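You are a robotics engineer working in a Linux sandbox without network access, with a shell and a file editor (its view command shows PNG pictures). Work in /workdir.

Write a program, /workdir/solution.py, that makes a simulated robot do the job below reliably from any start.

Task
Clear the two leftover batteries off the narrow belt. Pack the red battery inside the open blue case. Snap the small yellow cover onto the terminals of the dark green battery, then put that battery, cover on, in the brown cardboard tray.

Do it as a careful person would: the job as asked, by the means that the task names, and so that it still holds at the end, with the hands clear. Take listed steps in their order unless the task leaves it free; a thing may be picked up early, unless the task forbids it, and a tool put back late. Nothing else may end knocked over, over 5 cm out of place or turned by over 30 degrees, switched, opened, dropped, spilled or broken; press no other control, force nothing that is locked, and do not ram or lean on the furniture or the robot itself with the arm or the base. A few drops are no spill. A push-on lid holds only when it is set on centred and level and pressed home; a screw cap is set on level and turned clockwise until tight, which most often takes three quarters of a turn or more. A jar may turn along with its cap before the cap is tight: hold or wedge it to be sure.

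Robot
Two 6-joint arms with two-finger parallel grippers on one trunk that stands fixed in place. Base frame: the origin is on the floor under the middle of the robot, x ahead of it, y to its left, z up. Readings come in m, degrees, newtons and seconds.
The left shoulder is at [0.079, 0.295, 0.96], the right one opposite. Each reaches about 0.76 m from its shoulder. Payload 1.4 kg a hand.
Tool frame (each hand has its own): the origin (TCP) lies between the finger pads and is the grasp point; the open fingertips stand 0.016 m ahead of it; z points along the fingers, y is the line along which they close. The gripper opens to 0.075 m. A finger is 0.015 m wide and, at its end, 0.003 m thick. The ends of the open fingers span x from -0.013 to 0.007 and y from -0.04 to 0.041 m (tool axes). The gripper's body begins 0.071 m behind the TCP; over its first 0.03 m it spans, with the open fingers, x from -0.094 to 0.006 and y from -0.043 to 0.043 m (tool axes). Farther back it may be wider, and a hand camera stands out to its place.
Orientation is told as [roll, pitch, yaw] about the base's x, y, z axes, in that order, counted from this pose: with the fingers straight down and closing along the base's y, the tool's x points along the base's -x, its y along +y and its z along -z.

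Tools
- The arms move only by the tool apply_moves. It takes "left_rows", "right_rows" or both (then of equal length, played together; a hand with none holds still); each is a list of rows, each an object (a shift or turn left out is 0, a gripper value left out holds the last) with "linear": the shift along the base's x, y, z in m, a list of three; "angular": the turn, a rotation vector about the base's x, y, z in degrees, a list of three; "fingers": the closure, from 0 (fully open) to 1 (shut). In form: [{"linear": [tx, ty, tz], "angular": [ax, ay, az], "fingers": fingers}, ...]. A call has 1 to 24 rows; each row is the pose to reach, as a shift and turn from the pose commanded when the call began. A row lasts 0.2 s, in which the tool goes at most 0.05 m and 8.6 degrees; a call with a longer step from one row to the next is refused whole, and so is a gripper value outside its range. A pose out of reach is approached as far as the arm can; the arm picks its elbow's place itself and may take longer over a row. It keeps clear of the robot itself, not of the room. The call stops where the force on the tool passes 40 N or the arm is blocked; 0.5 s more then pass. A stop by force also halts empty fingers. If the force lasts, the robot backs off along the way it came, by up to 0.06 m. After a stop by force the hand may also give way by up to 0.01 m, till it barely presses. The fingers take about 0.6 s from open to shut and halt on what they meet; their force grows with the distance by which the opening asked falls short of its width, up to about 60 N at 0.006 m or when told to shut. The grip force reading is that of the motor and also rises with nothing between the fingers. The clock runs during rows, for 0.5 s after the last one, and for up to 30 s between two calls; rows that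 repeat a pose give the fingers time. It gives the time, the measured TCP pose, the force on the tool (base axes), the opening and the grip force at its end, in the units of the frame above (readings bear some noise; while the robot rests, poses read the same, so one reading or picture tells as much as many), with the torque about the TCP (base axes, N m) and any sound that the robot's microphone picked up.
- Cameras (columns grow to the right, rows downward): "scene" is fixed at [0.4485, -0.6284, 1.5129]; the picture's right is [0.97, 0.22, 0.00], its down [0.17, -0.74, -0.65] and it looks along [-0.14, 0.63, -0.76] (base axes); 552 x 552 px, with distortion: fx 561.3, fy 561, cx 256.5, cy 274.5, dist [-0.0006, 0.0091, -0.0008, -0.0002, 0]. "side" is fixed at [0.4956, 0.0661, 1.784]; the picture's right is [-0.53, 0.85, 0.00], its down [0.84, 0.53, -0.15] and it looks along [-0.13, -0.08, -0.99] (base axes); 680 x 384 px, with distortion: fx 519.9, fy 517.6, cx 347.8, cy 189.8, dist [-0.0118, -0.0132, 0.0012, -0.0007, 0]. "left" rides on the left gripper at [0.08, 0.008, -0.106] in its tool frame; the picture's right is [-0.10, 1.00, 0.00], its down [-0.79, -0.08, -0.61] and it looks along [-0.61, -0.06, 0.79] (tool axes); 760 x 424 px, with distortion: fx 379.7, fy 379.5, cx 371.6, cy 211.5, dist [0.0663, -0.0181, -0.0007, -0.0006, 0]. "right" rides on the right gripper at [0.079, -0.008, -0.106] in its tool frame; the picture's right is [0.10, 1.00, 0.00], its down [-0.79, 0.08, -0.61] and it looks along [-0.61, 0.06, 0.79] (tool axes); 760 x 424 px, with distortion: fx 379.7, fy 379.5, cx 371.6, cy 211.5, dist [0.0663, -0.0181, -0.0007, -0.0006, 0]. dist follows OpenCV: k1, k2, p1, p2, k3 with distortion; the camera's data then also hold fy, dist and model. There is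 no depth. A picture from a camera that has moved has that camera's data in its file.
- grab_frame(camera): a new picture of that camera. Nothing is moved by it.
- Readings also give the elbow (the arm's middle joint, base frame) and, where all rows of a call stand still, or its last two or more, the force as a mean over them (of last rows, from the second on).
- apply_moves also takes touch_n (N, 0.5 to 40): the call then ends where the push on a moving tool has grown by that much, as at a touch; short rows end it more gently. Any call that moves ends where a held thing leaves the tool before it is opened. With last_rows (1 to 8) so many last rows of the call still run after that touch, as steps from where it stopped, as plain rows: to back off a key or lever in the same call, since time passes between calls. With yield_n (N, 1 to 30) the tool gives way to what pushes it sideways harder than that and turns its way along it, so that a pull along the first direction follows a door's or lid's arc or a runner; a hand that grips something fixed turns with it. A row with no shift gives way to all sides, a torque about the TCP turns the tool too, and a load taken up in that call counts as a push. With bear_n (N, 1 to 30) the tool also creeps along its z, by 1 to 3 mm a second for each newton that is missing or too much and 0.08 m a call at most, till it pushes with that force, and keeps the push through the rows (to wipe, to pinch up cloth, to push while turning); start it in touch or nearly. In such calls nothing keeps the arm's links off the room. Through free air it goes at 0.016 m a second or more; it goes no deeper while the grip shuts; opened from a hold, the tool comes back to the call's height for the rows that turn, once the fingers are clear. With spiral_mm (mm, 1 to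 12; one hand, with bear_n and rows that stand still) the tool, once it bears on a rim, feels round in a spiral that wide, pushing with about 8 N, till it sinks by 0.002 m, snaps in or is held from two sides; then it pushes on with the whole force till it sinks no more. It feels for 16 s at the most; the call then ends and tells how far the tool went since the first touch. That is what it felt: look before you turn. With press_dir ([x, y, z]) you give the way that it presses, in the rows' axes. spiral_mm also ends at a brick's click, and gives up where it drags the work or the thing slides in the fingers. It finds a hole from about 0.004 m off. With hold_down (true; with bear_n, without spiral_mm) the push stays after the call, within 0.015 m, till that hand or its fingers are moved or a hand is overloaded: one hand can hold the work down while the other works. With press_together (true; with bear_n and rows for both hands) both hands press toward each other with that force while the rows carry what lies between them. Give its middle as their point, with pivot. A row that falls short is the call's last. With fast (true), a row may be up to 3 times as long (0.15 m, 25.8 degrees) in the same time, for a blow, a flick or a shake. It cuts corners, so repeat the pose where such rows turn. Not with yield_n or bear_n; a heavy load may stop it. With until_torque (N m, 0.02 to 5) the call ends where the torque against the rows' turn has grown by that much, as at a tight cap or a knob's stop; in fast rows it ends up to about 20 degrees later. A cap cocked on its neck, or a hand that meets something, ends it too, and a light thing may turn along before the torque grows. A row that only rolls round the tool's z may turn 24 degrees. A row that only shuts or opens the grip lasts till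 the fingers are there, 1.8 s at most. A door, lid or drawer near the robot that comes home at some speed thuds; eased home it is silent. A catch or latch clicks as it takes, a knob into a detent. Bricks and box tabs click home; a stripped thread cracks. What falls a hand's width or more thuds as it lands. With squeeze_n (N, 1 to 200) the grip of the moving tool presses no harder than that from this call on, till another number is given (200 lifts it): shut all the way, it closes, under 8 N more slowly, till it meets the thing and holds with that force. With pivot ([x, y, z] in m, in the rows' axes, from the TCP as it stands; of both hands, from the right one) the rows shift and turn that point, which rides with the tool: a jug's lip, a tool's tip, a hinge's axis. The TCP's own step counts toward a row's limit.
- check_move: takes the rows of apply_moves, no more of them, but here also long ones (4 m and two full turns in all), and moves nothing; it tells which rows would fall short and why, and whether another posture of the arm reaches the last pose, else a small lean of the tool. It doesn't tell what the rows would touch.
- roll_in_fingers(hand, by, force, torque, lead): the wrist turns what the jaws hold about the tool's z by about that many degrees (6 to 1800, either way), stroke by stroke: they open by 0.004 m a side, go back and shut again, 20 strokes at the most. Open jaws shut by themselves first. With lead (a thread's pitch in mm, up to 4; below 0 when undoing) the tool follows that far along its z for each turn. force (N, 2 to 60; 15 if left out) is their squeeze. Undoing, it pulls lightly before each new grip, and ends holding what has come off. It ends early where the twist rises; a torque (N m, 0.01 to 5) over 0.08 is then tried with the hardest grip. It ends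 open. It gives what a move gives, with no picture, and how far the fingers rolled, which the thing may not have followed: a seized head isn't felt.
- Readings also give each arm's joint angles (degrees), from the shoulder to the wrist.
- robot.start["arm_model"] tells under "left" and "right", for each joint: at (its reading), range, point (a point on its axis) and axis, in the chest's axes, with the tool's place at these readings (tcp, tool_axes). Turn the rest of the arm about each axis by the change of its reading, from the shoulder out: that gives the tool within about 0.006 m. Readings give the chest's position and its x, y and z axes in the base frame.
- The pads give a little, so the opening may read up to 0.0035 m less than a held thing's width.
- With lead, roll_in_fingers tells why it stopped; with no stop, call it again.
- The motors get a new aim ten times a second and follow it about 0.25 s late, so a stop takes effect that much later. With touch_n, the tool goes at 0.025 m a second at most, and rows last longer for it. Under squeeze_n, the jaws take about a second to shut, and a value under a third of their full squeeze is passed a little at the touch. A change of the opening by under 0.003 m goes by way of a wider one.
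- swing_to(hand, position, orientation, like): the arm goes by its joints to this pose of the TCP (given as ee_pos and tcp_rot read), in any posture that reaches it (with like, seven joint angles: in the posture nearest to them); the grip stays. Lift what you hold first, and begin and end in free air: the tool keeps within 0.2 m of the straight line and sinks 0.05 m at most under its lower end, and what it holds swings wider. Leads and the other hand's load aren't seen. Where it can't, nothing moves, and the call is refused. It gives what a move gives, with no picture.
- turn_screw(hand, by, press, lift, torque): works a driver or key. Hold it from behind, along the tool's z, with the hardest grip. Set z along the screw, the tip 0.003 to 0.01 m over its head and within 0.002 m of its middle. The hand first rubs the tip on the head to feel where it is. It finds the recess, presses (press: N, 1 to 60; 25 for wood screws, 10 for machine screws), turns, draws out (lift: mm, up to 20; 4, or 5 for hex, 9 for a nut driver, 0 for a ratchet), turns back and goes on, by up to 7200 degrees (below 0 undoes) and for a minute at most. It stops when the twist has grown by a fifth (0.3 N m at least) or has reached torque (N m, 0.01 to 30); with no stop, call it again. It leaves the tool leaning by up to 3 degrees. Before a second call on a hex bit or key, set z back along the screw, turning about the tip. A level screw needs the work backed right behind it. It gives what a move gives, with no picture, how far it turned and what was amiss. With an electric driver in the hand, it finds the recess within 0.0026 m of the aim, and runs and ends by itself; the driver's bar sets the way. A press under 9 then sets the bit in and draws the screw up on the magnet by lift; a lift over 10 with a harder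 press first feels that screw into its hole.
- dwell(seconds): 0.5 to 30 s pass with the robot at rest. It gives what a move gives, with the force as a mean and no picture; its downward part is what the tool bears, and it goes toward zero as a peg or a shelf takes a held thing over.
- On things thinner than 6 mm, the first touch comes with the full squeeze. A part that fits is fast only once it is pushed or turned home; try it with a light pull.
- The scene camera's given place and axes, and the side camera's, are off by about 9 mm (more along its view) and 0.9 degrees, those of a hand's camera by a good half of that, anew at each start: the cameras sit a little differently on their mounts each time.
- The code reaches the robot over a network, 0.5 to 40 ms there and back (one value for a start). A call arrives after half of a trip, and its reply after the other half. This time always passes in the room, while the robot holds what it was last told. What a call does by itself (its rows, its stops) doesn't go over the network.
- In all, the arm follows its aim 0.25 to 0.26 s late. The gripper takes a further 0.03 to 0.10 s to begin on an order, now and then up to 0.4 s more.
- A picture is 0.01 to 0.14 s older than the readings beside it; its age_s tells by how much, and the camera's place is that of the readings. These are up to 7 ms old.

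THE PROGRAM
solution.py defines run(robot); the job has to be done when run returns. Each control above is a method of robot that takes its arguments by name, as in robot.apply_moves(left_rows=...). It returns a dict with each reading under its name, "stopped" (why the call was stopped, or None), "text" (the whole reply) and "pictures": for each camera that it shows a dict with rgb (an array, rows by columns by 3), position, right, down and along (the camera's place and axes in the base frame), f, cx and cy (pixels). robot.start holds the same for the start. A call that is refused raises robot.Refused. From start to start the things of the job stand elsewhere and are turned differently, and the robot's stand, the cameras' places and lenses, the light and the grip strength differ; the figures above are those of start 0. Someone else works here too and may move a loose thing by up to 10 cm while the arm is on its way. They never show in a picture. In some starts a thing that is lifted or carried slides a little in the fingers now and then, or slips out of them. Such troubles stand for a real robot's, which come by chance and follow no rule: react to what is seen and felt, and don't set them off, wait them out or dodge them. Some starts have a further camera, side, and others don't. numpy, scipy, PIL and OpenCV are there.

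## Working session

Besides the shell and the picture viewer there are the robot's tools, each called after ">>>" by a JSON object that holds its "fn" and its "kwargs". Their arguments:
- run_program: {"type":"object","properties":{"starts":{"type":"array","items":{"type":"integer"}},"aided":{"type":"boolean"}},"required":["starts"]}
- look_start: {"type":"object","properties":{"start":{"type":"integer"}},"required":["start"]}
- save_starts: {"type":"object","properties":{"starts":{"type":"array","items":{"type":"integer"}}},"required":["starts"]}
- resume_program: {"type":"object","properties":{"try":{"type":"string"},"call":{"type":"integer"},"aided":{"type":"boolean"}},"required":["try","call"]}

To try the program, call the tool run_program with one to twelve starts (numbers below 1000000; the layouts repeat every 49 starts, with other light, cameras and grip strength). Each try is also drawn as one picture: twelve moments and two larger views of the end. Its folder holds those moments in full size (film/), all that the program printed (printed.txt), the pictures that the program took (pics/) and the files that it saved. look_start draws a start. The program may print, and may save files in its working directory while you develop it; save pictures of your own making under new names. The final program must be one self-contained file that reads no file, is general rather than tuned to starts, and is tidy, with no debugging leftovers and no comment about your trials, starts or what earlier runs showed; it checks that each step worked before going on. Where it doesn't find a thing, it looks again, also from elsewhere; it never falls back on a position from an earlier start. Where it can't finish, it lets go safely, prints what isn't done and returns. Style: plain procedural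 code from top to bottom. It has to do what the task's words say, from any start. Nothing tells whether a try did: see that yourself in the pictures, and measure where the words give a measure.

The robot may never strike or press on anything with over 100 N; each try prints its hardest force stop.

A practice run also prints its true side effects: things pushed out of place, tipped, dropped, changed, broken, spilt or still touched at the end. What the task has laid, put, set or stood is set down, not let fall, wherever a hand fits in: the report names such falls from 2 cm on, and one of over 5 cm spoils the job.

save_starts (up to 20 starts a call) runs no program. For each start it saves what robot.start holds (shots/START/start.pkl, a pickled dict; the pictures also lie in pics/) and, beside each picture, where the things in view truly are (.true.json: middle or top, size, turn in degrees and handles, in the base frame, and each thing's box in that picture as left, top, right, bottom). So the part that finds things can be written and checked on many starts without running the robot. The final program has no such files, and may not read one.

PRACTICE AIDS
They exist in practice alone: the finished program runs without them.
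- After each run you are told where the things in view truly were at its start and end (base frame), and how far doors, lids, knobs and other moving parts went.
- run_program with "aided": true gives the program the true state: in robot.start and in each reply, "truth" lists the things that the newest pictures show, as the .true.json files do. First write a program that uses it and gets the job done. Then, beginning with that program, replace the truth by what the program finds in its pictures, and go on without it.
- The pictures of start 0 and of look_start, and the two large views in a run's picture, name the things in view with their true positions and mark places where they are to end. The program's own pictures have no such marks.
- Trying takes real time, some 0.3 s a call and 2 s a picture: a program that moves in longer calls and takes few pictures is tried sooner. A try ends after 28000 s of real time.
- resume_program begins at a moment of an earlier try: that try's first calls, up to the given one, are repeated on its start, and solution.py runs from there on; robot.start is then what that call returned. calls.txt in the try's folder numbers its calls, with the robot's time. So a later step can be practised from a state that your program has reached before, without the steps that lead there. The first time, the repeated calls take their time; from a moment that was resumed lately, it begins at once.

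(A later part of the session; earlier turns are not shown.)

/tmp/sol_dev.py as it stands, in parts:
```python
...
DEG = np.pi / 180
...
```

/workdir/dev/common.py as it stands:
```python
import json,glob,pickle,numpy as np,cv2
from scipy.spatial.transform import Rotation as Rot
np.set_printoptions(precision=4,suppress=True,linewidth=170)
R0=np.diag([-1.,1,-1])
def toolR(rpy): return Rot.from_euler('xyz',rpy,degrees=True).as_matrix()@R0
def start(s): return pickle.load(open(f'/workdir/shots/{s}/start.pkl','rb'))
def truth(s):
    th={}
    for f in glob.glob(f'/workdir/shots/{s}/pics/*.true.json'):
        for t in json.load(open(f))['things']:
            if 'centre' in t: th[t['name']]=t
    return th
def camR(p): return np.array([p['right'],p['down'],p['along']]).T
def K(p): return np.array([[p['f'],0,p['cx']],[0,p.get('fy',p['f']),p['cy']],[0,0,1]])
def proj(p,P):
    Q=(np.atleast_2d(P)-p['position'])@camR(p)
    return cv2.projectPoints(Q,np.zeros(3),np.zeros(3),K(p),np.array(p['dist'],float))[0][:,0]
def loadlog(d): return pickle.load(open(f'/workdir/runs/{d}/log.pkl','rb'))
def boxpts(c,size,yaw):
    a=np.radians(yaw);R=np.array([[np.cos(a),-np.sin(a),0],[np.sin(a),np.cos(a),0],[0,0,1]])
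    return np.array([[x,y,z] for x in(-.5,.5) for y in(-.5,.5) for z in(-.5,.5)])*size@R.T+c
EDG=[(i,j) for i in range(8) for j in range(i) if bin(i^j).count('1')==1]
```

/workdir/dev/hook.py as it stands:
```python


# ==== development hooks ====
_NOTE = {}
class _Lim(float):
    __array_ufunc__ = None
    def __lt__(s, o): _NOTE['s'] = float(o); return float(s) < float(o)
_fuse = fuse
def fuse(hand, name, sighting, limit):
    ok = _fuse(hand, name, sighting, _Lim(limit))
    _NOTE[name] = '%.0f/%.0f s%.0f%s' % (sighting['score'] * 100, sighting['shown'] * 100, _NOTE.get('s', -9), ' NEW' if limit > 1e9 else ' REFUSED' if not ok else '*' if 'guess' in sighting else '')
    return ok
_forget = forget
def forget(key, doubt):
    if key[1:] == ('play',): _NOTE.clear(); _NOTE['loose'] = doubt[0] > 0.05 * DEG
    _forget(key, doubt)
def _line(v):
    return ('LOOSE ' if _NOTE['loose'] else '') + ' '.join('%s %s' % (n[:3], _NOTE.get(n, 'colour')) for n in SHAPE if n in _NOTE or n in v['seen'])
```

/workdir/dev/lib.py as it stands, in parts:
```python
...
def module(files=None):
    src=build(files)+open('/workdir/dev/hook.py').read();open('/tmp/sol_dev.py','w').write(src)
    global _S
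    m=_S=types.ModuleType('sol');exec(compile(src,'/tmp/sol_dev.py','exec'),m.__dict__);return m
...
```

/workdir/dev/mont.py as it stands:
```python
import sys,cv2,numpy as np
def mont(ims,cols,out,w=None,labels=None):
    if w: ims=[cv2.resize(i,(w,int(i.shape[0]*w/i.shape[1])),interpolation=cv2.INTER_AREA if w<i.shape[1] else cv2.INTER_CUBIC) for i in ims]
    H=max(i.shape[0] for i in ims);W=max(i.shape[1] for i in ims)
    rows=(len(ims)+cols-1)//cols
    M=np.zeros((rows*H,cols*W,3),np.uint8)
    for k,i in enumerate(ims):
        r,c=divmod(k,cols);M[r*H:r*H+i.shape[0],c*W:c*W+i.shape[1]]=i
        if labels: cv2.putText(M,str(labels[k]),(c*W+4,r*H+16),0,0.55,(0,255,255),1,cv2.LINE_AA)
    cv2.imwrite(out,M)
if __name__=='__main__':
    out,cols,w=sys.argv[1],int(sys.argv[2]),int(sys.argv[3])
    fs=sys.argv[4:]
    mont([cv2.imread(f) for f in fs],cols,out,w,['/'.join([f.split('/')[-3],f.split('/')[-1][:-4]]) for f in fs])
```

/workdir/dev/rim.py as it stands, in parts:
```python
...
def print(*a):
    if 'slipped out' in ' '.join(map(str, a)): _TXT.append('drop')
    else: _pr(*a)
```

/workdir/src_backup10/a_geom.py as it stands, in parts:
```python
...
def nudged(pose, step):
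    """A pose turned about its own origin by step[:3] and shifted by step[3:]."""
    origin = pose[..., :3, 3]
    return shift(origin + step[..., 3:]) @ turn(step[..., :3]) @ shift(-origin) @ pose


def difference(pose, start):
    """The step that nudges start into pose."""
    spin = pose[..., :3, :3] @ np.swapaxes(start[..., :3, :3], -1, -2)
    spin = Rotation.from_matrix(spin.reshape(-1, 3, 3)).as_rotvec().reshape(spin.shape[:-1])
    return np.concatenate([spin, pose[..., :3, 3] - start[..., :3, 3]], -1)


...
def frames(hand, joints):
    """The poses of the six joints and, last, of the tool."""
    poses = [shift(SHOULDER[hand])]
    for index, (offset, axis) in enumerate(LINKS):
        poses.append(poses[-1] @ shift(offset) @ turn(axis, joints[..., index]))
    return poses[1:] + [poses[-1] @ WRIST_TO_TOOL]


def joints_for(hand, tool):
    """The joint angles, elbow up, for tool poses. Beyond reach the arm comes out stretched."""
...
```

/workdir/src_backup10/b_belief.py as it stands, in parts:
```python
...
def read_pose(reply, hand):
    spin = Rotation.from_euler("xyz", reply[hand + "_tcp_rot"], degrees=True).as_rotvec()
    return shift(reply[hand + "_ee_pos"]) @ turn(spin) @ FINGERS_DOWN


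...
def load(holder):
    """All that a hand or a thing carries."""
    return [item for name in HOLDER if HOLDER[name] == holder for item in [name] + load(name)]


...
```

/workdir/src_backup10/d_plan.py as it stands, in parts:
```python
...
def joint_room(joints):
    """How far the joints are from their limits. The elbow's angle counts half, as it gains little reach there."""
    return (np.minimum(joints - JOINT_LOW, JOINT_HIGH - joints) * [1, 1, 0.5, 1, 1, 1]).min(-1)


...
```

>>> {"fn": "resume_program", "kwargs": {"try": "046_start482295", "call": 58, "aided": true}}

```text
start 482295: the program ran to its end; ended at 76 s after 2 calls; force stops 0; side effects: none; picture: runs/048_start482295/film.png
truly, at the start (base frame, m): block battery middle [0.559, 0.142, 0.744], turned 72.0 degrees; blue battery case top [0.584, 0.243, 0.738], turned 150.0 degrees; used battery middle [0.561, -0.011, 0.759], turned 129.0 degrees; shipping tray top [0.563, -0.234, 0.74], turned 3.0 degrees; terminal cover middle [0.52, -0.1, 0.741], turned -90.0 degrees; shipping tray middle [0.563, -0.234, 0.771], turned 3.0 degrees
truly, at the end (base frame, m): block battery middle [0.572, 0.251, 0.748], turned 146.0 degrees; blue battery case top [0.585, 0.242, 0.738], turned 150.0 degrees; used battery middle [0.561, -0.011, 0.759], turned 129.0 degrees; shipping tray top [0.563, -0.234, 0.74], turned 3.0 degrees; terminal cover middle [0.52, -0.1, 0.741], turned -90.0 degrees; shipping tray middle [0.563, -0.234, 0.771], turned 3.0 degrees; battery case middle [0.585, 0.242, 0.748], turned 150.0 degrees; infeed emergency stop middle [0.424, -0.071, 0.403], slid to 0.0 (shut 0.0, open 0.006); infeed start button middle [0.435, -0.018, 0.4], slid to -0.0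 (shut 0.0, open 0.003); tape measure middle [0.75, 0.221, 0.768], turned -90.0 degrees; infeed main switch middle [0.427, -0.154, 0.387], turned to 90.0 degrees (shut 0.0, open 90.0); infeed mode selector middle [0.43, 0.037, 0.395], turned to -35.0 degrees (shut -35.0, open 35.0)
truly, parts that move: infeed mode selector turns from -35 (shut) to 35 (open) degrees: -35 at the start, -35 to -35 on the way, -35 at the end; infeed start button slides from 0 (shut) to 3 (open) mm: -0 at the start, -0 to -0 on the way, -0 at the end; infeed emergency stop slides from 0 (shut) to 6 (open) mm: 0 at the start, 0 to 0 on the way, 0 at the end; infeed cooling fan turns from 0 (shut) to 360 (open) degrees: -0 at the start, -0 to -0 on the way, -0 at the end; infeed main switch turns from 0 (shut) to 90 (open) degrees: 90 at the start, 90 to 90 on the way, 90 at the end
{'stopped': None, 'left_ee_pos': [0.519, -0.0985, 0.7679], 'left_tcp_rot': [1.2, -45.5, -92.4], 'left_ft_force': [0.6, -1.2, 0.6], 'left_torque': [0.06, 0.05, 0.08], 'left_opening': 0.0088, 'left_grasp_force': 0.0, 'left_joint angles': [34.1, 73.1, 0.0, 43.6, 34.1, 53.4, -48.0], 'left_elbow': [0.286, 0.147, 1.037]}
[('block battery', [0.572, 0.251, 0.748], None), ('blue battery case', None, None), ('used battery', [0.561, -0.011, 0.759], None), ('shipping tray', None, None), ('terminal cover', [0.52, -0.1, 0.741], None), ('shipping tray', [0.563, -0.234, 0.771], None), ('battery case', [0.585, 0.242, 0.748], None), ('infeed emergency stop', [0.424, -0.071, 0.403], None), ('infeed start button', [0.435, -0.018, 0.4], None), ('tape measure', [0.75, 0.221, 0.768], None), ('infeed main switch', [0.427, -0.154, 0.387], None), ('infeed mode selector', [0.43, 0.037, 0.395], None)]
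```

>>> {"fn": "resume_program", "kwargs": {"try": "046_start482295", "call": 64, "aided": true}}

```text
start 482295: the program ran to its end; ended at 83 s after 2 calls; force stops 0; side effects: none; picture: runs/049_start482295/film.png
truly, at the start (base frame, m): block battery middle [0.559, 0.142, 0.744], turned 72.0 degrees; blue battery case top [0.584, 0.243, 0.738], turned 150.0 degrees; used battery middle [0.561, -0.011, 0.759], turned 129.0 degrees; shipping tray top [0.563, -0.234, 0.74], turned 3.0 degrees; terminal cover middle [0.52, -0.1, 0.741], turned -90.0 degrees; shipping tray middle [0.563, -0.234, 0.771], turned 3.0 degrees
truly, at the end (base frame, m): block battery middle [0.572, 0.251, 0.748], turned 146.0 degrees; blue battery case top [0.585, 0.242, 0.738], turned 150.0 degrees; used battery middle [0.561, -0.011, 0.759], turned 129.0 degrees; shipping tray top [0.563, -0.234, 0.74], turned 3.0 degrees; terminal cover middle [0.506, -0.1, 0.741], turned -84.0 degrees; shipping tray middle [0.563, -0.234, 0.771], turned 3.0 degrees; battery case middle [0.585, 0.242, 0.748], turned 150.0 degrees; infeed emergency stop middle [0.424, -0.071, 0.403], slid to 0.0 (shut 0.0, open 0.006); infeed start button middle [0.435, -0.018, 0.4], slid to -0.0 (shut 0.0, open 0.003); infeed main switch middle [0.427, -0.154, 0.387], turned to 90.0 degrees (shut 0.0, open 90.0); tape measure middle [0.75, 0.221, 0.768], turned -90.0 degrees; infeed mode selector middle [0.43, 0.037, 0.395], turned to -35.0 degrees (shut -35.0, open 35.0)
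truly, parts that move: infeed emergency stop slides from 0 (shut) to 6 (open) mm: 0 at the start, 0 to 0 on the way, 0 at the end; infeed start button slides from 0 (shut) to 3 (open) mm: -0 at the start, -0 to -0 on the way, -0 at the end; infeed main switch turns from 0 (shut) to 90 (open) degrees: 90 at the start, 90 to 90 on the way, 90 at the end; infeed mode selector turns from -35 (shut) to 35 (open) degrees: -35 at the start, -35 to -35 on the way, -35 at the end
{'stopped': None, 'left_ee_pos': [0.5213, -0.099, 0.755], 'left_tcp_rot': [0.8, -45.8, -92.1], 'left_ft_force': [1.0, -0.4, 2.6], 'left_mean force': [-2.09, 1.37, 2.48], 'left_torque': [0.03, -0.03, 0.0], 'left_opening': 0.0, 'left_grasp_force': 23.0, 'left_joint angles': [33.9, 75.5, 0.0, 41.9, 33.5, 53.0, -48.0], 'left_elbow': [0.289, 0.1461, 1.026], "left joints allow a turn about the tool's z of": [70.0, -20.0]}
[('block battery', [0.572, 0.251, 0.748], None), ('blue battery case', None, None), ('used battery', [0.561, -0.011, 0.759], None), ('shipping tray', None, None), ('terminal cover', [0.506, -0.1, 0.741], None), ('shipping tray', [0.563, -0.234, 0.771], None), ('battery case', [0.585, 0.242, 0.748], None), ('infeed emergency stop', [0.424, -0.071, 0.403], None), ('infeed start button', [0.435, -0.018, 0.4], None), ('infeed main switch', [0.427, -0.154, 0.387], None), ('tape measure', [0.75, 0.221, 0.768], None), ('infeed mode selector', [0.43, 0.037, 0.395], None)]
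```

```bash
cd /workdir; cat > solution.py <<'E'
def run(robot):
    s = robot.start
    print([s['left_' + k] for k in ('ee_pos', 'tcp_rot', 'ft_force', 'joint angles')])
    robot.grab_frame(camera="left")
E
ls runs/047_start482295/pics
```

```text
078_left.json
078_left.png
079_scene.json
079_scene.png
```

>>> {"fn": "resume_program", "kwargs": {"try": "046_start482295", "call": 59, "aided": true}}

```text
start 482295: the program ran to its end; ended at 77 s after 1 calls; force stops 0; side effects: none; picture: runs/050_start482295/film.png
truly, at the start (base frame, m): block battery middle [0.559, 0.142, 0.744], turned 72.0 degrees; blue battery case top [0.584, 0.243, 0.738], turned 150.0 degrees; used battery middle [0.561, -0.011, 0.759], turned 129.0 degrees; shipping tray top [0.563, -0.234, 0.74], turned 3.0 degrees; terminal cover middle [0.52, -0.1, 0.741], turned -90.0 degrees; shipping tray middle [0.563, -0.234, 0.771], turned 3.0 degrees
truly, at the end (base frame, m): block battery middle [0.572, 0.251, 0.748], turned 146.0 degrees; blue battery case top [0.585, 0.242, 0.738], turned 150.0 degrees; used battery middle [0.561, -0.011, 0.759], turned 129.0 degrees; shipping tray top [0.563, -0.234, 0.74], turned 3.0 degrees; terminal cover middle [0.52, -0.1, 0.741], turned -90.0 degrees; shipping tray middle [0.563, -0.234, 0.771], turned 3.0 degrees; battery case middle [0.585, 0.242, 0.748], turned 150.0 degrees; infeed emergency stop middle [0.424, -0.071, 0.403], slid to 0.0 (shut 0.0, open 0.006); infeed start button middle [0.435, -0.018, 0.4], slid to -0.0 (shut 0.0, open 0.003); tape measure middle [0.75, 0.221, 0.768], turned -90.0 degrees; infeed main switch middle [0.427, -0.154, 0.387], turned to 90.0 degrees (shut 0.0, open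 90.0); infeed mode selector middle [0.43, 0.037, 0.395], turned to -35.0 degrees (shut -35.0, open 35.0)
truly, parts that move: infeed emergency stop slides from 0 (shut) to 6 (open) mm: 0 at the start, 0 to 0 on the way, 0 at the end; infeed start button slides from 0 (shut) to 3 (open) mm: -0 at the start, -0 to -0 on the way, -0 at the end; infeed main switch turns from 0 (shut) to 90 (open) degrees: 90 at the start, 90 to 90 on the way, 90 at the end; infeed mode selector turns from -35 (shut) to 35 (open) degrees: -35 at the start, -35 to -35 on the way, -35 at the end
[[0.5192, -0.0983, 0.7664], [1.0, -45.8, -92.6], [-6.1, 3.3, 2.1], [33.9, 73.3, 0.0, 43.6, 33.9, 52.9, -48.3]]
```

>>> {"fn": "resume_program", "kwargs": {"try": "046_start482295", "call": 61, "aided": true}}

```text
start 482295: the program ran to its end; ended at 79 s after 1 calls; force stops 0; side effects: none; picture: runs/051_start482295/film.png
truly, at the start (base frame, m): block battery middle [0.559, 0.142, 0.744], turned 72.0 degrees; blue battery case top [0.584, 0.243, 0.738], turned 150.0 degrees; used battery middle [0.561, -0.011, 0.759], turned 129.0 degrees; shipping tray top [0.563, -0.234, 0.74], turned 3.0 degrees; terminal cover middle [0.52, -0.1, 0.741], turned -90.0 degrees; shipping tray middle [0.563, -0.234, 0.771], turned 3.0 degrees
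truly, at the end (base frame, m): block battery middle [0.572, 0.251, 0.748], turned 146.0 degrees; blue battery case top [0.585, 0.242, 0.738], turned 150.0 degrees; used battery middle [0.561, -0.011, 0.759], turned 129.0 degrees; shipping tray top [0.563, -0.234, 0.74], turned 3.0 degrees; terminal cover middle [0.52, -0.1, 0.741], turned -90.0 degrees; shipping tray middle [0.563, -0.234, 0.771], turned 3.0 degrees; battery case middle [0.585, 0.242, 0.748], turned 150.0 degrees; infeed emergency stop middle [0.424, -0.071, 0.403], slid to 0.0 (shut 0.0, open 0.006); infeed start button middle [0.435, -0.018, 0.4], slid to -0.0 (shut 0.0, open 0.003); tape measure middle [0.75, 0.221, 0.768], turned -90.0 degrees; infeed main switch middle [0.427, -0.154, 0.387], turned to 90.0 degrees (shut 0.0, open 90.0); infeed mode selector middle [0.43, 0.037, 0.395], turned to -35.0 degrees (shut -35.0, open 35.0)
truly, parts that move: infeed emergency stop slides from 0 (shut) to 6 (open) mm: 0 at the start, 0 to 0 on the way, 0 at the end; infeed start button slides from 0 (shut) to 3 (open) mm: -0 at the start, -0 to -0 on the way, -0 at the end; infeed main switch turns from 0 (shut) to 90 (open) degrees: 90 at the start, 90 to 90 on the way, 90 at the end; infeed mode selector turns from -35 (shut) to 35 (open) degrees: -35 at the start, -35 to -35 on the way, -35 at the end
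[[0.5257, -0.1012, 0.7669], [2.7, -46.7, -93.5], [-7.6, 4.1, 2.0], [33.8, 74.1, 0.0, 42.6, 32.6, 52.8, -48.0]]
```

```bash
cd /workdir/dev; cp ../solution_final3.py ../solution.py; python3 - <<'E'
import glob,cv2
from mont import mont
fs=['../runs/046_start482295/pics/066_left.png']+[sorted(glob.glob('../runs/%s_start482295/pics/*left.png'%r))[-1] for r in ('048','050','051','047','049')]
mont([cv2.resize(cv2.imread(f)[70:210,290:457],None,fx=3,fy=3,interpolation=cv2.INTER_CUBIC) for f in fs],3,'m.png',None,['54','58','59','61','63','64'])
E
```

```text
(no output)
```

View /workdir/dev/m.png

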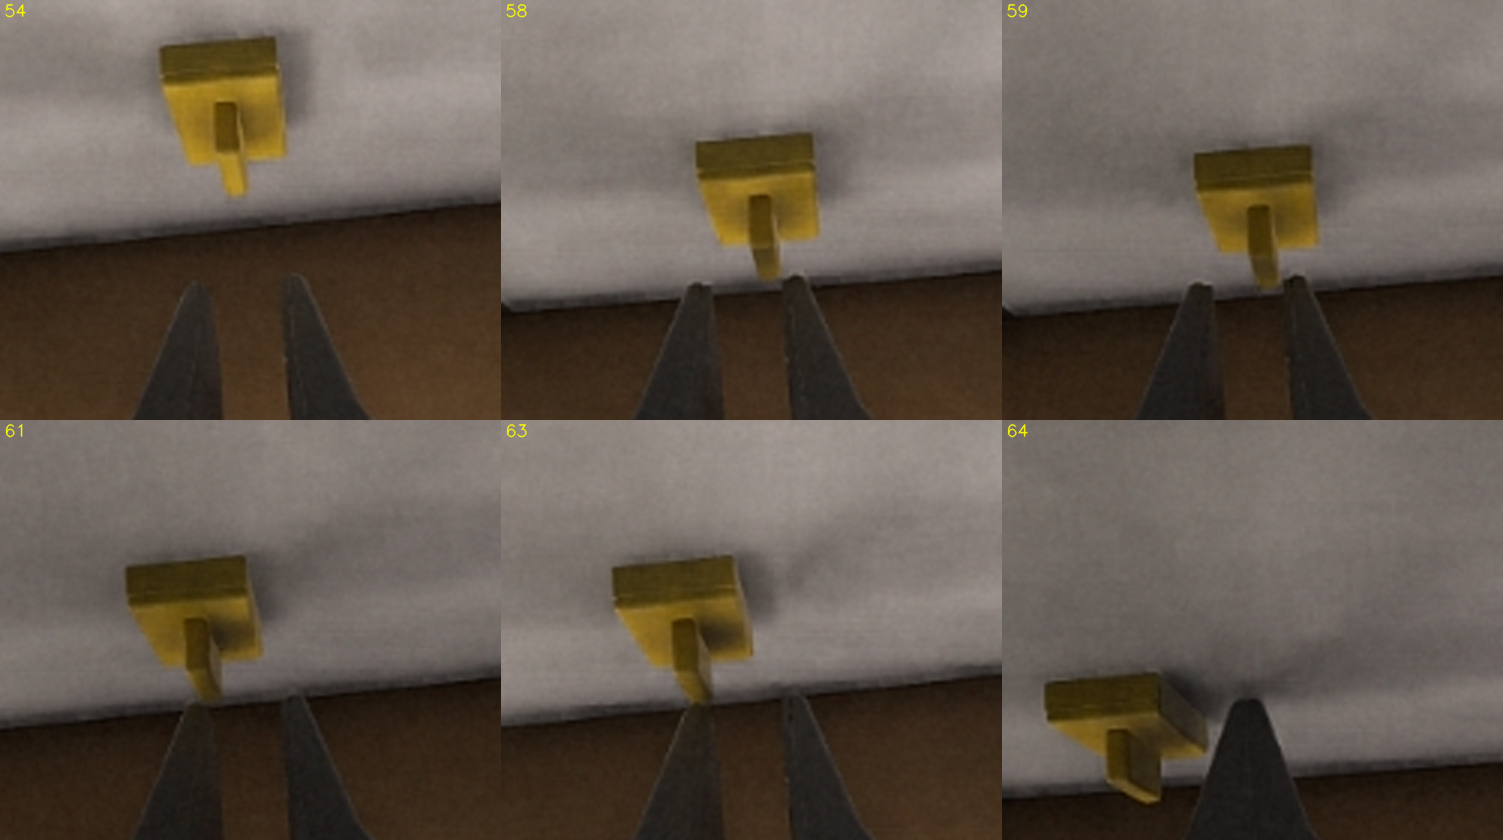

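```bash
cd /workdir/dev; cat > s1.py <<'E'
from lib import *
S=module();from numpy.linalg import inv,norm
MM=.001;DEG=S.DEG;np.set_printoptions(precision=2,suppress=True,linewidth=150)
R={58:([0.519, -0.0985, 0.7679],[1.2, -45.5, -92.4]),59:([0.5192, -0.0983, 0.7664], [1.0, -45.8, -92.6]),61:([0.5257, -0.1012, 0.7669], [2.7, -46.7, -93.5]),63:([0.5261, -0.1036, 0.7659],[2.8, -47.1, -93.8]),64:([0.5213, -0.099, 0.755],[0.8, -45.8, -92.1])}
J={k:S.joints_for('left',S.read_pose({'left_ee_pos':p,'left_tcp_rot':r},'left')) for k,(p,r) in R.items()}
for k in J: print(k,J[k]/DEG,S.joint_room(J[k])/DEG)
j=J[59]
tools=S.frames('left',j+1e-6*np.eye(6))[-1];T=S.frames('left',j)[-1];print('mm/deg\n',(S.difference(tools,T)[:,3:]/1e-6*DEG/MM))
tools=S.frames('left',j+1e-6*np.diag([1,1,0,1,1,1]))[-1];worth=np.array([.02,.02,.02,1,1,1]);A=(S.difference(tools,tools[2])*worth).T/1e-6
print(np.linalg.svd(A)[1].round(4))
for v in np.eye(3): print(v,np.linalg.lstsq(A,np.r_[0,0,0,v*MM],rcond=1e-6)[0]/DEG)
E
OMP_NUM_THREADS=1 python3 s1.py
```

```text
58 [-34.08  73.02 -46.26 -56.   -36.57 -47.96] 5.367587016110585
59 [-33.94  73.45 -46.7  -55.83 -37.1  -48.29] 5.148071193351591
61 [-33.79  74.08 -47.49 -57.32 -37.15 -47.98] 4.754143617319407
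63 [-33.87  74.7  -48.34 -57.39 -37.49 -47.94] 4.3319819735251945
64 [-33.89  75.45 -48.09 -56.54 -37.01 -47.91] 4.452991734836325
mm/deg
 [[  6.95   8.01   0.  ]
 [ -2.8    1.89 -10.18]
 [ -3.89   2.62  -5.76]
 [ -3.07   2.07  -1.47]
 [  2.01   1.86  -1.13]
 [ -0.77   0.03  -0.01]]
[0.64 0.62 0.18 0.02 0.02 0.  ]
[1. 0. 0.] [ 0.05  0.03  0.   -0.24  0.01  0.06]
[0. 1. 0.] [ 0.09 -0.02 -0.    0.22 -0.06 -0.16]
[0. 0. 1.] [-0.   -0.11 -0.    0.1   0.    0.01]
```

```bash
cd /workdir/dev; cat > s2.py <<'E'
from lib import *
import os
S=module();from numpy.linalg import inv,norm
MM=.001;DEG=S.DEG;np.set_printoptions(precision=2,suppress=True,linewidth=200)
out=[]
for d in sorted(glob.glob('/workdir/runs/0[234]*_start*')):
    if not os.path.exists(d+'/log.pkl'): continue
    st,L=pickle.load(open(d+'/log.pkl','rb'))
    A={h:S.read_pose(st,h) for h in S.HANDS};prev=st
    for k,x in enumerate(L):
        name,args,rep=x[:3]
        if name=='swing_to' or not isinstance(rep,dict) or rep.get('stopped'): break
        if name!='apply_moves': continue
        h='left' if 'left_rows' in args else 'right';rows=args[h+'_rows'];r=rows[-1]
        a0=S.joints_for(h,A[h]);A[h]=S.nudged(A[h],np.r_[np.array(r.get('angular',[0,0,0]))*DEG,r.get('linear',[0,0,0])]);a1=S.joints_for(h,A[h])
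        P0,P1=S.read_pose(prev,h),S.read_pose(rep,h);j0=S.joints_for(h,P0);j1=S.joints_for(h,P1)
        out.append(dict(run=d[14:],k=k+1,h=h,n=len(rows),a0=a0/DEG,a1=a1/DEG,j0=j0/DEG,j1=j1/DEG,f='fingers' in r,d=(P1[:3,3]-P0[:3,3])/MM,z=P1[2,3],dt=rep['time']-prev['time'],text=rep['text'][:0],op=rep[h+'_opening']));prev=rep
pickle.dump(out,open('/tmp/moves.pkl','wb'));print(len(out))
E
OMP_NUM_THREADS=1 timeout 500 python3 s2.py; cat > s3.py <<'E'
import pickle,numpy as np
np.set_printoptions(precision=2,suppress=True,linewidth=200)
M=pickle.load(open('/tmp/moves.pkl','rb'))
st=[m for m in M if not m['f'] and abs(m['a1'][2]-m['a0'][2])<.01 and m['n']<=4]
print(len(st),'steers')
ex=np.array([abs(m['j1']-m['j0'])-abs(m['a1']-m['a0']) for m in st]);print(np.percentile(ex,[50,90,99,99.9,100],axis=0))
for i in np.argsort(-ex[:,2])[:10]:
    m=st[i];print(m['run'],m['k'],'elbow %.0f'%m['j0'][2],'da',m['a1']-m['a0'],'dj',m['j1']-m['j0'],'lag',(m['a1']-m['j1'])[1:4],m['d'])
print()
lat=np.array([np.hypot(*m['d'][:2]) for m in st]);print(np.percentile(lat,[50,90,99,99.9]))
E
python3 s3.py
```

```text
13781
5226 steers
[[-0.01 -0.02  0.11 -0.04 -0.   -0.01]
 [ 0.06  0.24  0.48  0.43  0.11  0.11]
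 [ 0.16  0.56  1.18  0.9   0.35  0.37]
 [ 0.24  0.91  1.82  1.2   0.52  0.62]
 [ 0.59  1.84  3.73  1.68  0.69  1.27]]
032_start148 73 elbow -56 da [-0.12 -0.03 -0.    2.55 -0.05  0.18] dj [-0.01 -0.36  3.73  0.23 -0.05  0.1 ] lag [-0.09 -1.71  1.08] [-12.8  -9.1 -13.3]
032_start148 72 elbow -53 da [-0.22  0.37  0.   -1.05 -0.03  0.07] dj [-0.09  1.49 -3.63  1.14 -0.03 -0.01] lag [-0.41  2.03 -1.24] [6.1 3.1 3.2]
028_start122 109 elbow -55 da [-0.14  0.01  0.   -0.75 -0.    0.49] dj [-0.1   1.85 -2.97  1.32  0.08 -0.08] lag [-0.66  2.3  -1.76] [ 1.6  0.6 -3.6]
038_start145 63 elbow -42 da [ 0.1  -0.03 -0.   -1.24  0.09 -0.12] dj [ 0.03  1.56 -2.23  0.24  0.22 -0.11] lag [ 0.25  0.93 -1.05] [ 5.2  0.6 -3.8]
027_start104 106 elbow -53 da [-0.   -0.17 -0.    1.29 -0.11 -0.28] dj [-0.04 -0.54  2.13 -0.67  0.01  0.12] lag [ 0.67 -1.48  1.26] [-3.2 -4.4 -5.8]
024_start2 179 elbow -51 da [ 0.   -0.07  0.   -0.77 -0.03  0.05] dj [ 0.03 -1.19  1.83 -1.93 -0.12  0.09] lag [-1.05  0.4  -0.39] [2.6 1.9 1.8]
038_start144 79 elbow -49 da [ 0.13  0.57 -0.   -1.09 -0.09 -0.02] dj [ 0.09  0.83 -1.82  0.14 -0.36 -0.08] lag [ 0.38  0.54 -0.56] [ 5.4 -0.1  0.9]
020_start0 109 elbow -44 da [-0.21  0.08 -0.   -2.28  0.27  0.95] dj [-0.04  0.49 -1.73 -0.65  0.26  0.75] lag [ 0.23  0.02 -0.41] [7.1 6.9 4.9]
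028_start126 97 elbow -30 da [ 0.01  0.13  0.   -1.1   0.04 -0.13] dj [ 0.14  0.13 -1.73 -0.71  0.06  0.01] lag [-0.13  0.68 -0.85] [9.3 7.2 7. ]
032_start134 84 elbow -52 da [ 0.07 -0.06 -0.   -0.85 -0.03 -0.15] dj [-0.01  0.07 -1.72  0.08 -0.02 -0.07] lag [ 0.14  0.53 -0.47] [6.4 3.6 6.3]

[1.03 2.87 5.37 9.11]
```

```bash
cd /workdir/dev; sed -i "s/text=rep\['text'\]\[:0\]/q0=np.array(prev[h+'_joint angles']),q1=np.array(rep[h+'_joint angles']),rows=rows/" s2.py; OMP_NUM_THREADS=1 timeout 500 python3 s2.py; cat > s4.py <<'E'
import pickle,numpy as np,sys
np.set_printoptions(precision=2,suppress=True,linewidth=200,floatmode='fixed',sign=' ')
M=pickle.load(open('/tmp/moves.pkl','rb'))
for r,a,b in [('032_start148',64,80),('028_start122',104,113),('028_start126',93,101)]:
    print(r)
    for m in M:
        if m['run']==r and a<=m['k']<=b: print(m['k'],m['n'],'%.1f'%m['dt'],'aim',m['a1'][1:5],'read',m['j1'][1:5],m['q1'][[1,3]]-[0,90],'lag',(m['a1']-m['j1'])[1:4],m['d'].round(1))
E
python3 s4.py
```

```text
13781
032_start148
64 2 0.9 aim [ 63.08 -26.75 -32.39  -0.98] read [ 61.61 -26.96 -32.09  -1.40] [ 61.60 -27.00] lag [ 1.47  0.21 -0.30] [-0.30  0.40 -0.30]
65 3 1.6 aim [ 63.08 -26.75 -32.39  -0.98] read [ 61.60 -26.97 -32.25  -1.50] [ 61.60 -27.10] lag [ 1.48  0.22 -0.15] [ 0.80  0.10  0.10]
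66 4 1.3 aim [ 61.60 -26.97 -32.25  -1.50] read [ 61.57 -27.05 -32.16  -1.64] [ 61.60 -27.10] lag [ 0.03  0.09 -0.08] [ 0.50 -0.30  0.70]
67 5 1.5 aim [ 58.36 -28.49 -28.68  -1.50] read [ 59.79 -28.80 -28.48  -1.54] [ 59.70 -28.60] lag [-1.43  0.30 -0.21] [  0.30   0.10  21.80]
69 23 5.7 aim [ 67.27 -55.98 -11.42  -0.03] read [ 66.72 -55.29 -11.94  -0.06] [ 66.60 -55.10] lag [ 0.55 -0.69  0.52] [-11.70 123.30  54.10]
71 3 1.5 aim [ 67.02 -54.15 -14.03   0.10] read [ 66.32 -52.54 -14.99  -0.02] [ 66.20 -52.40] lag [ 0.70 -1.61  0.96] [ 0.10  3.70 -8.60]
72 3 1.1 aim [ 67.40 -54.15 -15.08   0.07] read [ 67.81 -56.18 -13.84  -0.05] [ 67.60 -55.80] lag [-0.41  2.03 -1.24] [ 6.10  3.10  3.20]
73 4 1.4 aim [ 67.36 -54.15 -12.53   0.01] read [ 67.45 -52.44 -13.61  -0.10] [ 67.50 -52.50] lag [-0.09 -1.71  1.08] [-12.80  -9.10 -13.30]
74 5 1.5 aim [ 67.32 -54.15 -15.31   0.06] read [ 67.74 -54.80 -14.75  -0.07] [ 67.60 -54.60] lag [-0.42  0.65 -0.56] [ 11.90   7.50   7.80]
75 3 1.1 aim [ 67.30 -54.15 -13.77   0.03] read [ 67.52 -53.67 -14.36  -0.06] [ 67.50 -53.60] lag [-0.21 -0.48  0.58] [-4.10 -4.20 -3.10]
77 4 1.5 aim [ 68.28 -54.15 -15.00  -0.07] read [ 67.76 -54.39 -14.47  -0.02] [ 67.80 -54.50] lag [ 0.51  0.24 -0.53] [ 2.60  1.40  1.10]
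78 3 1.1 aim [ 68.89 -54.15 -15.06  -0.18] read [ 68.36 -53.73 -15.24  -0.16] [ 68.30 -53.70] lag [ 0.53 -0.42  0.18] [-0.80 -0.70 -8.20]
79 2 1.0 aim [ 69.10 -54.15 -15.05  -0.23] read [ 68.36 -53.68 -15.39  -0.15] [ 68.30 -53.60] lag [ 0.74 -0.47  0.34] [ 0.50  0.00 -0.20]
80 2 1.0 aim [ 69.27 -54.15 -14.97  -0.28] read [ 68.50 -53.74 -15.27  -0.06] [ 68.40 -53.50] lag [ 0.77 -0.41  0.30] [-0.50 -0.40 -0.90]
028_start122
104 2 1.0 aim [ 75.05 -57.39 -18.64 -48.96] read [ 74.46 -57.42 -18.56 -48.59] [ 74.40 -57.20] lag [ 0.59  0.02 -0.08] [ 0.80 -0.90 -6.50]
105 3 1.1 aim [ 75.61 -57.39 -18.94 -48.96] read [ 74.08 -56.02 -19.82 -48.57] [ 74.20 -56.20] lag [ 1.53 -1.37  0.88] [ 0.10  0.00 -2.80]
106 2 1.0 aim [ 75.95 -57.39 -19.25 -48.97] read [ 74.53 -56.35 -19.93 -48.56] [ 74.50 -56.30] lag [ 1.42 -1.04  0.68] [ 0.10  1.00 -2.50]
108 4 1.6 aim [ 78.24 -55.55 -22.72 -49.19] read [ 77.05 -54.88 -23.03 -48.76] [ 77.20 -55.20] lag [ 1.18 -0.67  0.31] [ -1.90  -1.40 -28.50]
109 2 1.0 aim [ 78.24 -55.55 -23.47 -49.19] read [ 78.90 -57.84 -21.70 -48.67] [ 78.80 -57.60] lag [-0.66  2.30 -1.76] [ 1.60  0.60 -3.60]
111 3 2.0 aim [ 78.24 -55.55 -23.47 -49.19] read [ 78.88 -57.25 -22.38 -49.06] [ 78.80 -57.10] lag [-0.63  1.70 -1.08] [ 0.80 -0.80 -1.70]
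112 2 1.0 aim [ 78.88 -57.25 -22.38 -49.06] read [ 78.98 -57.42 -22.30 -49.16] [ 78.80 -57.20] lag [-0.10  0.17 -0.09] [ 0.10  0.10  0.00]
113 5 1.5 aim [ 73.91 -54.63 -22.15 -49.42] read [ 75.11 -54.52 -22.09 -49.08] [ 75.00 -54.30] lag [-1.19 -0.12 -0.05] [-0.50 -0.40 21.50]
028_start126
93 3 1.4 aim [ 67.97 -51.15 -22.55   7.22] read [ 67.64 -50.85 -22.84   7.28] [ 67.60 -50.80] lag [ 0.33 -0.30  0.28] [-0.40 -0.20  0.00]
94 4 1.3 aim [ 67.47 -56.62 -17.05   7.22] read [ 67.81 -55.31 -17.90   7.38] [ 67.80 -55.30] lag [-0.34 -1.31  0.85] [-1.50 -1.60 18.30]
96 4 2.6 aim [ 56.87 -30.62 -39.32  11.25] read [ 57.00 -29.57 -38.86  10.78] [ 57.00 -29.40] lag [-0.13 -1.05 -0.46] [ -2.00  -5.00 -21.10]
97 3 1.1 aim [ 57.00 -30.62 -40.42  11.29] read [ 57.13 -31.30 -39.57  10.85] [ 57.10 -31.20] lag [-0.13  0.68 -0.85] [ 9.30  7.20  7.00]
98 4 1.4 aim [ 57.87 -30.62 -39.04  11.33] read [ 57.08 -30.26 -39.56  11.13] [ 57.10 -30.30] lag [ 0.79 -0.36  0.52] [-4.50 -2.80 -4.30]
99 3 1.1 aim [ 58.47 -30.62 -40.04  11.14] read [ 57.83 -30.30 -39.97  11.06] [ 57.90 -30.40] lag [ 0.64 -0.32 -0.07] [ 0.30 -0.80 -6.10]
100 2 0.9 aim [ 58.80 -30.62 -40.37  11.02] read [ 58.29 -30.65 -39.85  11.04] [ 58.20 -30.50] lag [ 0.50  0.03 -0.52] [-0.10  0.30 -2.30]
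```

```bash
cd /workdir; cmp solution.py solution_final3.py && echo same; wc -l src/*.py; cat src/e_move.py
```

```text
same
  183 src/a_geom.py
  189 src/b_belief.py
  462 src/c_vision.py
  248 src/d_plan.py
  134 src/e_move.py
  334 src/f_job.py
 1550 total
# ---------------------------------------------------------------- moving

PARKED = {"left": hand_at([0.3, 0.36, 0.98], 0), "right": hand_at([0.3, -0.36, 0.98], 0)}


def play(robot, hand, rows, **options):
    reply = robot.apply_moves(**{hand + "_rows": rows}, **options)
    take_readings(reply)
    if reply["stopped"] or "out of reach" in reply["text"]:
        for arm in ARM.values() if reply["stopped"] else [ARM[hand]]:
            arm["aim"] = arm["joints"]
        ARM[hand]["stopped"] = True
        raise Setback(reply["stopped"] or f"the {hand} arm fell short")


def renew_aim(robot, hand):
    """After a stop, command the arm to the pose it stands at, so that its commanded pose is known again."""
    reply = robot.dwell(seconds=0.5)
    ARM[hand]["stopped"] = False
    take_readings(robot.swing_to(hand=hand, position=reply[hand + "_ee_pos"], orientation=reply[hand + "_tcp_rot"],
                                 like=reply[hand + "_joint angles"]))
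    ARM[hand]["aim"] = joints_for(hand, read_pose(reply, hand))


def command(robot, hand, aims, stride, pause=1):
    """Lead the commanded pose through these joint angles, by at most stride a row."""
    arm = ARM[hand]
    aims = np.vstack([arm["aim"], aims])
    aims = np.linspace(aims[:-1], aims[1:], 6, axis=1).reshape(-1, 6)
    tools = frames(hand, aims)[-1]
    steps = difference(tools[1:], tools[:-1])
    rows = np.r_[0, np.cumsum(np.maximum(norm(steps[:, 3:], axis=1) / stride, norm(steps[:, :3], axis=1) / (7 * DEG)))]
    marks = np.r_[np.linspace(0, rows[-1], int(rows[-1]) + 2)[1:], np.full(pause, rows[-1])]
    aims = np.transpose([np.interp(marks, rows, angles) for angles in aims.T])
    for first in range(0, len(aims), 24):
        steps = difference(frames(hand, aims[first:first + 24])[-1], frames(hand, arm["aim"])[-1])
        play(robot, hand, [{"linear": step[3:].tolist(), "angular": (step[:3] / DEG).tolist()} for step in steps])
        arm["aim"] = aims[first + len(steps) - 1]


def drive(robot, hand, path, stride, pause=1):
    """Bring the joints along a path, commanding them ahead by as much as friction holds them back."""
    arm = ARM[hand]
    if joint_room(np.array(path)).min() < -2.5 * DEG:
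        raise Setback(f"the {hand} arm cannot reach that far")
    path = np.vstack([arm["joints"], path])
    lead, aims = arm["aim"] - arm["joints"], []
    for joints, step in zip(path[1:], np.diff(path, axis=0)):
        slack = np.maximum(FRICTION_LAG - np.sign(step) * (lead + DROOP), 0)
        lead = lead + np.sign(step) * slack * (1 - np.exp(-abs(step) / FRICTION_LAG))
        aims.append(joints + lead)
    command(robot, hand, aims, stride, pause)


def straight(robot, hand, goal):
    start = tool_pose(hand)
    step = difference(goal, start)
    parts = np.linspace(0, 1, 2 + int(norm(step[3:]) / (4 * MM)))[1:]
    drive(robot, hand, [within_reach(hand, nudged(start, part * step)) for part in parts], 10 * MM)


def lift(robot, hand, height):
    straight(robot, hand, raised(tool_pose(hand), height))


def travel(robot, hand, goal):
    """Go to a pose in free air, with the other hand out of the way."""
    for other in HANDS:
        if other != hand:
            park(robot, other)
    drive(robot, hand, route(hand, goal), (20 if load(hand) else 30) * MM, 2)


def park(robot, hand):
    if norm(difference(PARKED[hand], tool_pose(hand))[3:]) > 50 * MM:
        drive(robot, hand, route(hand, PARKED[hand]), 30 * MM)


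def steer(robot, hand, step):
    """Turn and shift the tool a little. The elbow rests, so that each other joint has a direction of its own."""
    joints = ARM[hand]["joints"]
    tools = frames(hand, joints + joint_errors(hand) + 1e-6 * np.diag([1, 1, 0, 1, 1, 1]))[-1]
    worth = np.array([0.02, 0.02, 0.02, 1, 1, 1])
    change = np.linalg.lstsq((difference(tools, tools[2]) * worth).T / 1e-6, step * worth, rcond=1e-6)[0]
    drive(robot, hand, [joints + change], 4 * MM)


def press(robot, hand, force):
    """Bear straight down with about this force, and with none to the sides."""
    poses = frames(hand, ARM[hand]["joints"] + joint_errors(hand))
    lead = torques(poses, (poses[-1] @ shift(20 * MM * Z))[:3, 3], -force * Z) / STIFFNESS
    lead[1] += FRICTION_LAG[1] * (force > 0)
    command(robot, hand, [ARM[hand]["joints"] + lead], 6 * MM)


def borne(hand):
    """Whether the arm is held up, or the wrist held back, by more than friction accounts for."""
    lag = ARM[hand]["aim"] - ARM[hand]["joints"]
    return lag[1] + 0.6 * min(lag[2], 0) > 1.6 * DEG or abs(lag[3:]).max() > 2.3 * DEG


def lower_to(robot, hand, goal, tolerance):
    """Come down to a pose inside a funnel, unless something bears the hand before that."""
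    if tool_pose(hand)[2, 3] - goal[2, 3] > 13 * MM and not borne(hand):
        straight(robot, hand, raised(goal, 5 * MM))
    for _ in range(20):
        miss = difference(goal, tool_pose(hand))
        aside, above = norm(miss[3:5]), -miss[5]
        if aside < tolerance and above < tolerance or borne(hand):
            return
        sink = np.clip(0.7 * above - 2 * max(aside - tolerance, 0), 0, 5 * MM)
        steer(robot, hand, np.r_[0.4 * miss[:3], 0.7 * miss[3:5], -sink])


def touch_down(robot, hand, goal):
    """Creep down, over a goal, till the hand sinks no further under a light push."""
    force = 0
    for _ in range(40):
        before = tool_pose(hand)
        if force:
            press(robot, hand, force)
        else:
            steer(robot, hand, np.r_[0, 0, 0, np.clip(0.6 * difference(goal, before)[3:5], -MM, MM), -1.5 * MM])
        force = force + 1 if before[2, 3] - tool_pose(hand)[2, 3] < (0.5 + 0.3 * force) * MM else 0
        if force > 2:
            return
    raise Setback(f"the {hand} hand feels nothing under it")


def set_fingers(robot, hand, opening):
    if abs(opening - ARM[hand]["opening"]) > 2 * MM:
        play(robot, hand, [{"fingers": float(np.clip(1 - opening / FULL_OPENING, 0, 1))}] * 3, squeeze_n=45)
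```

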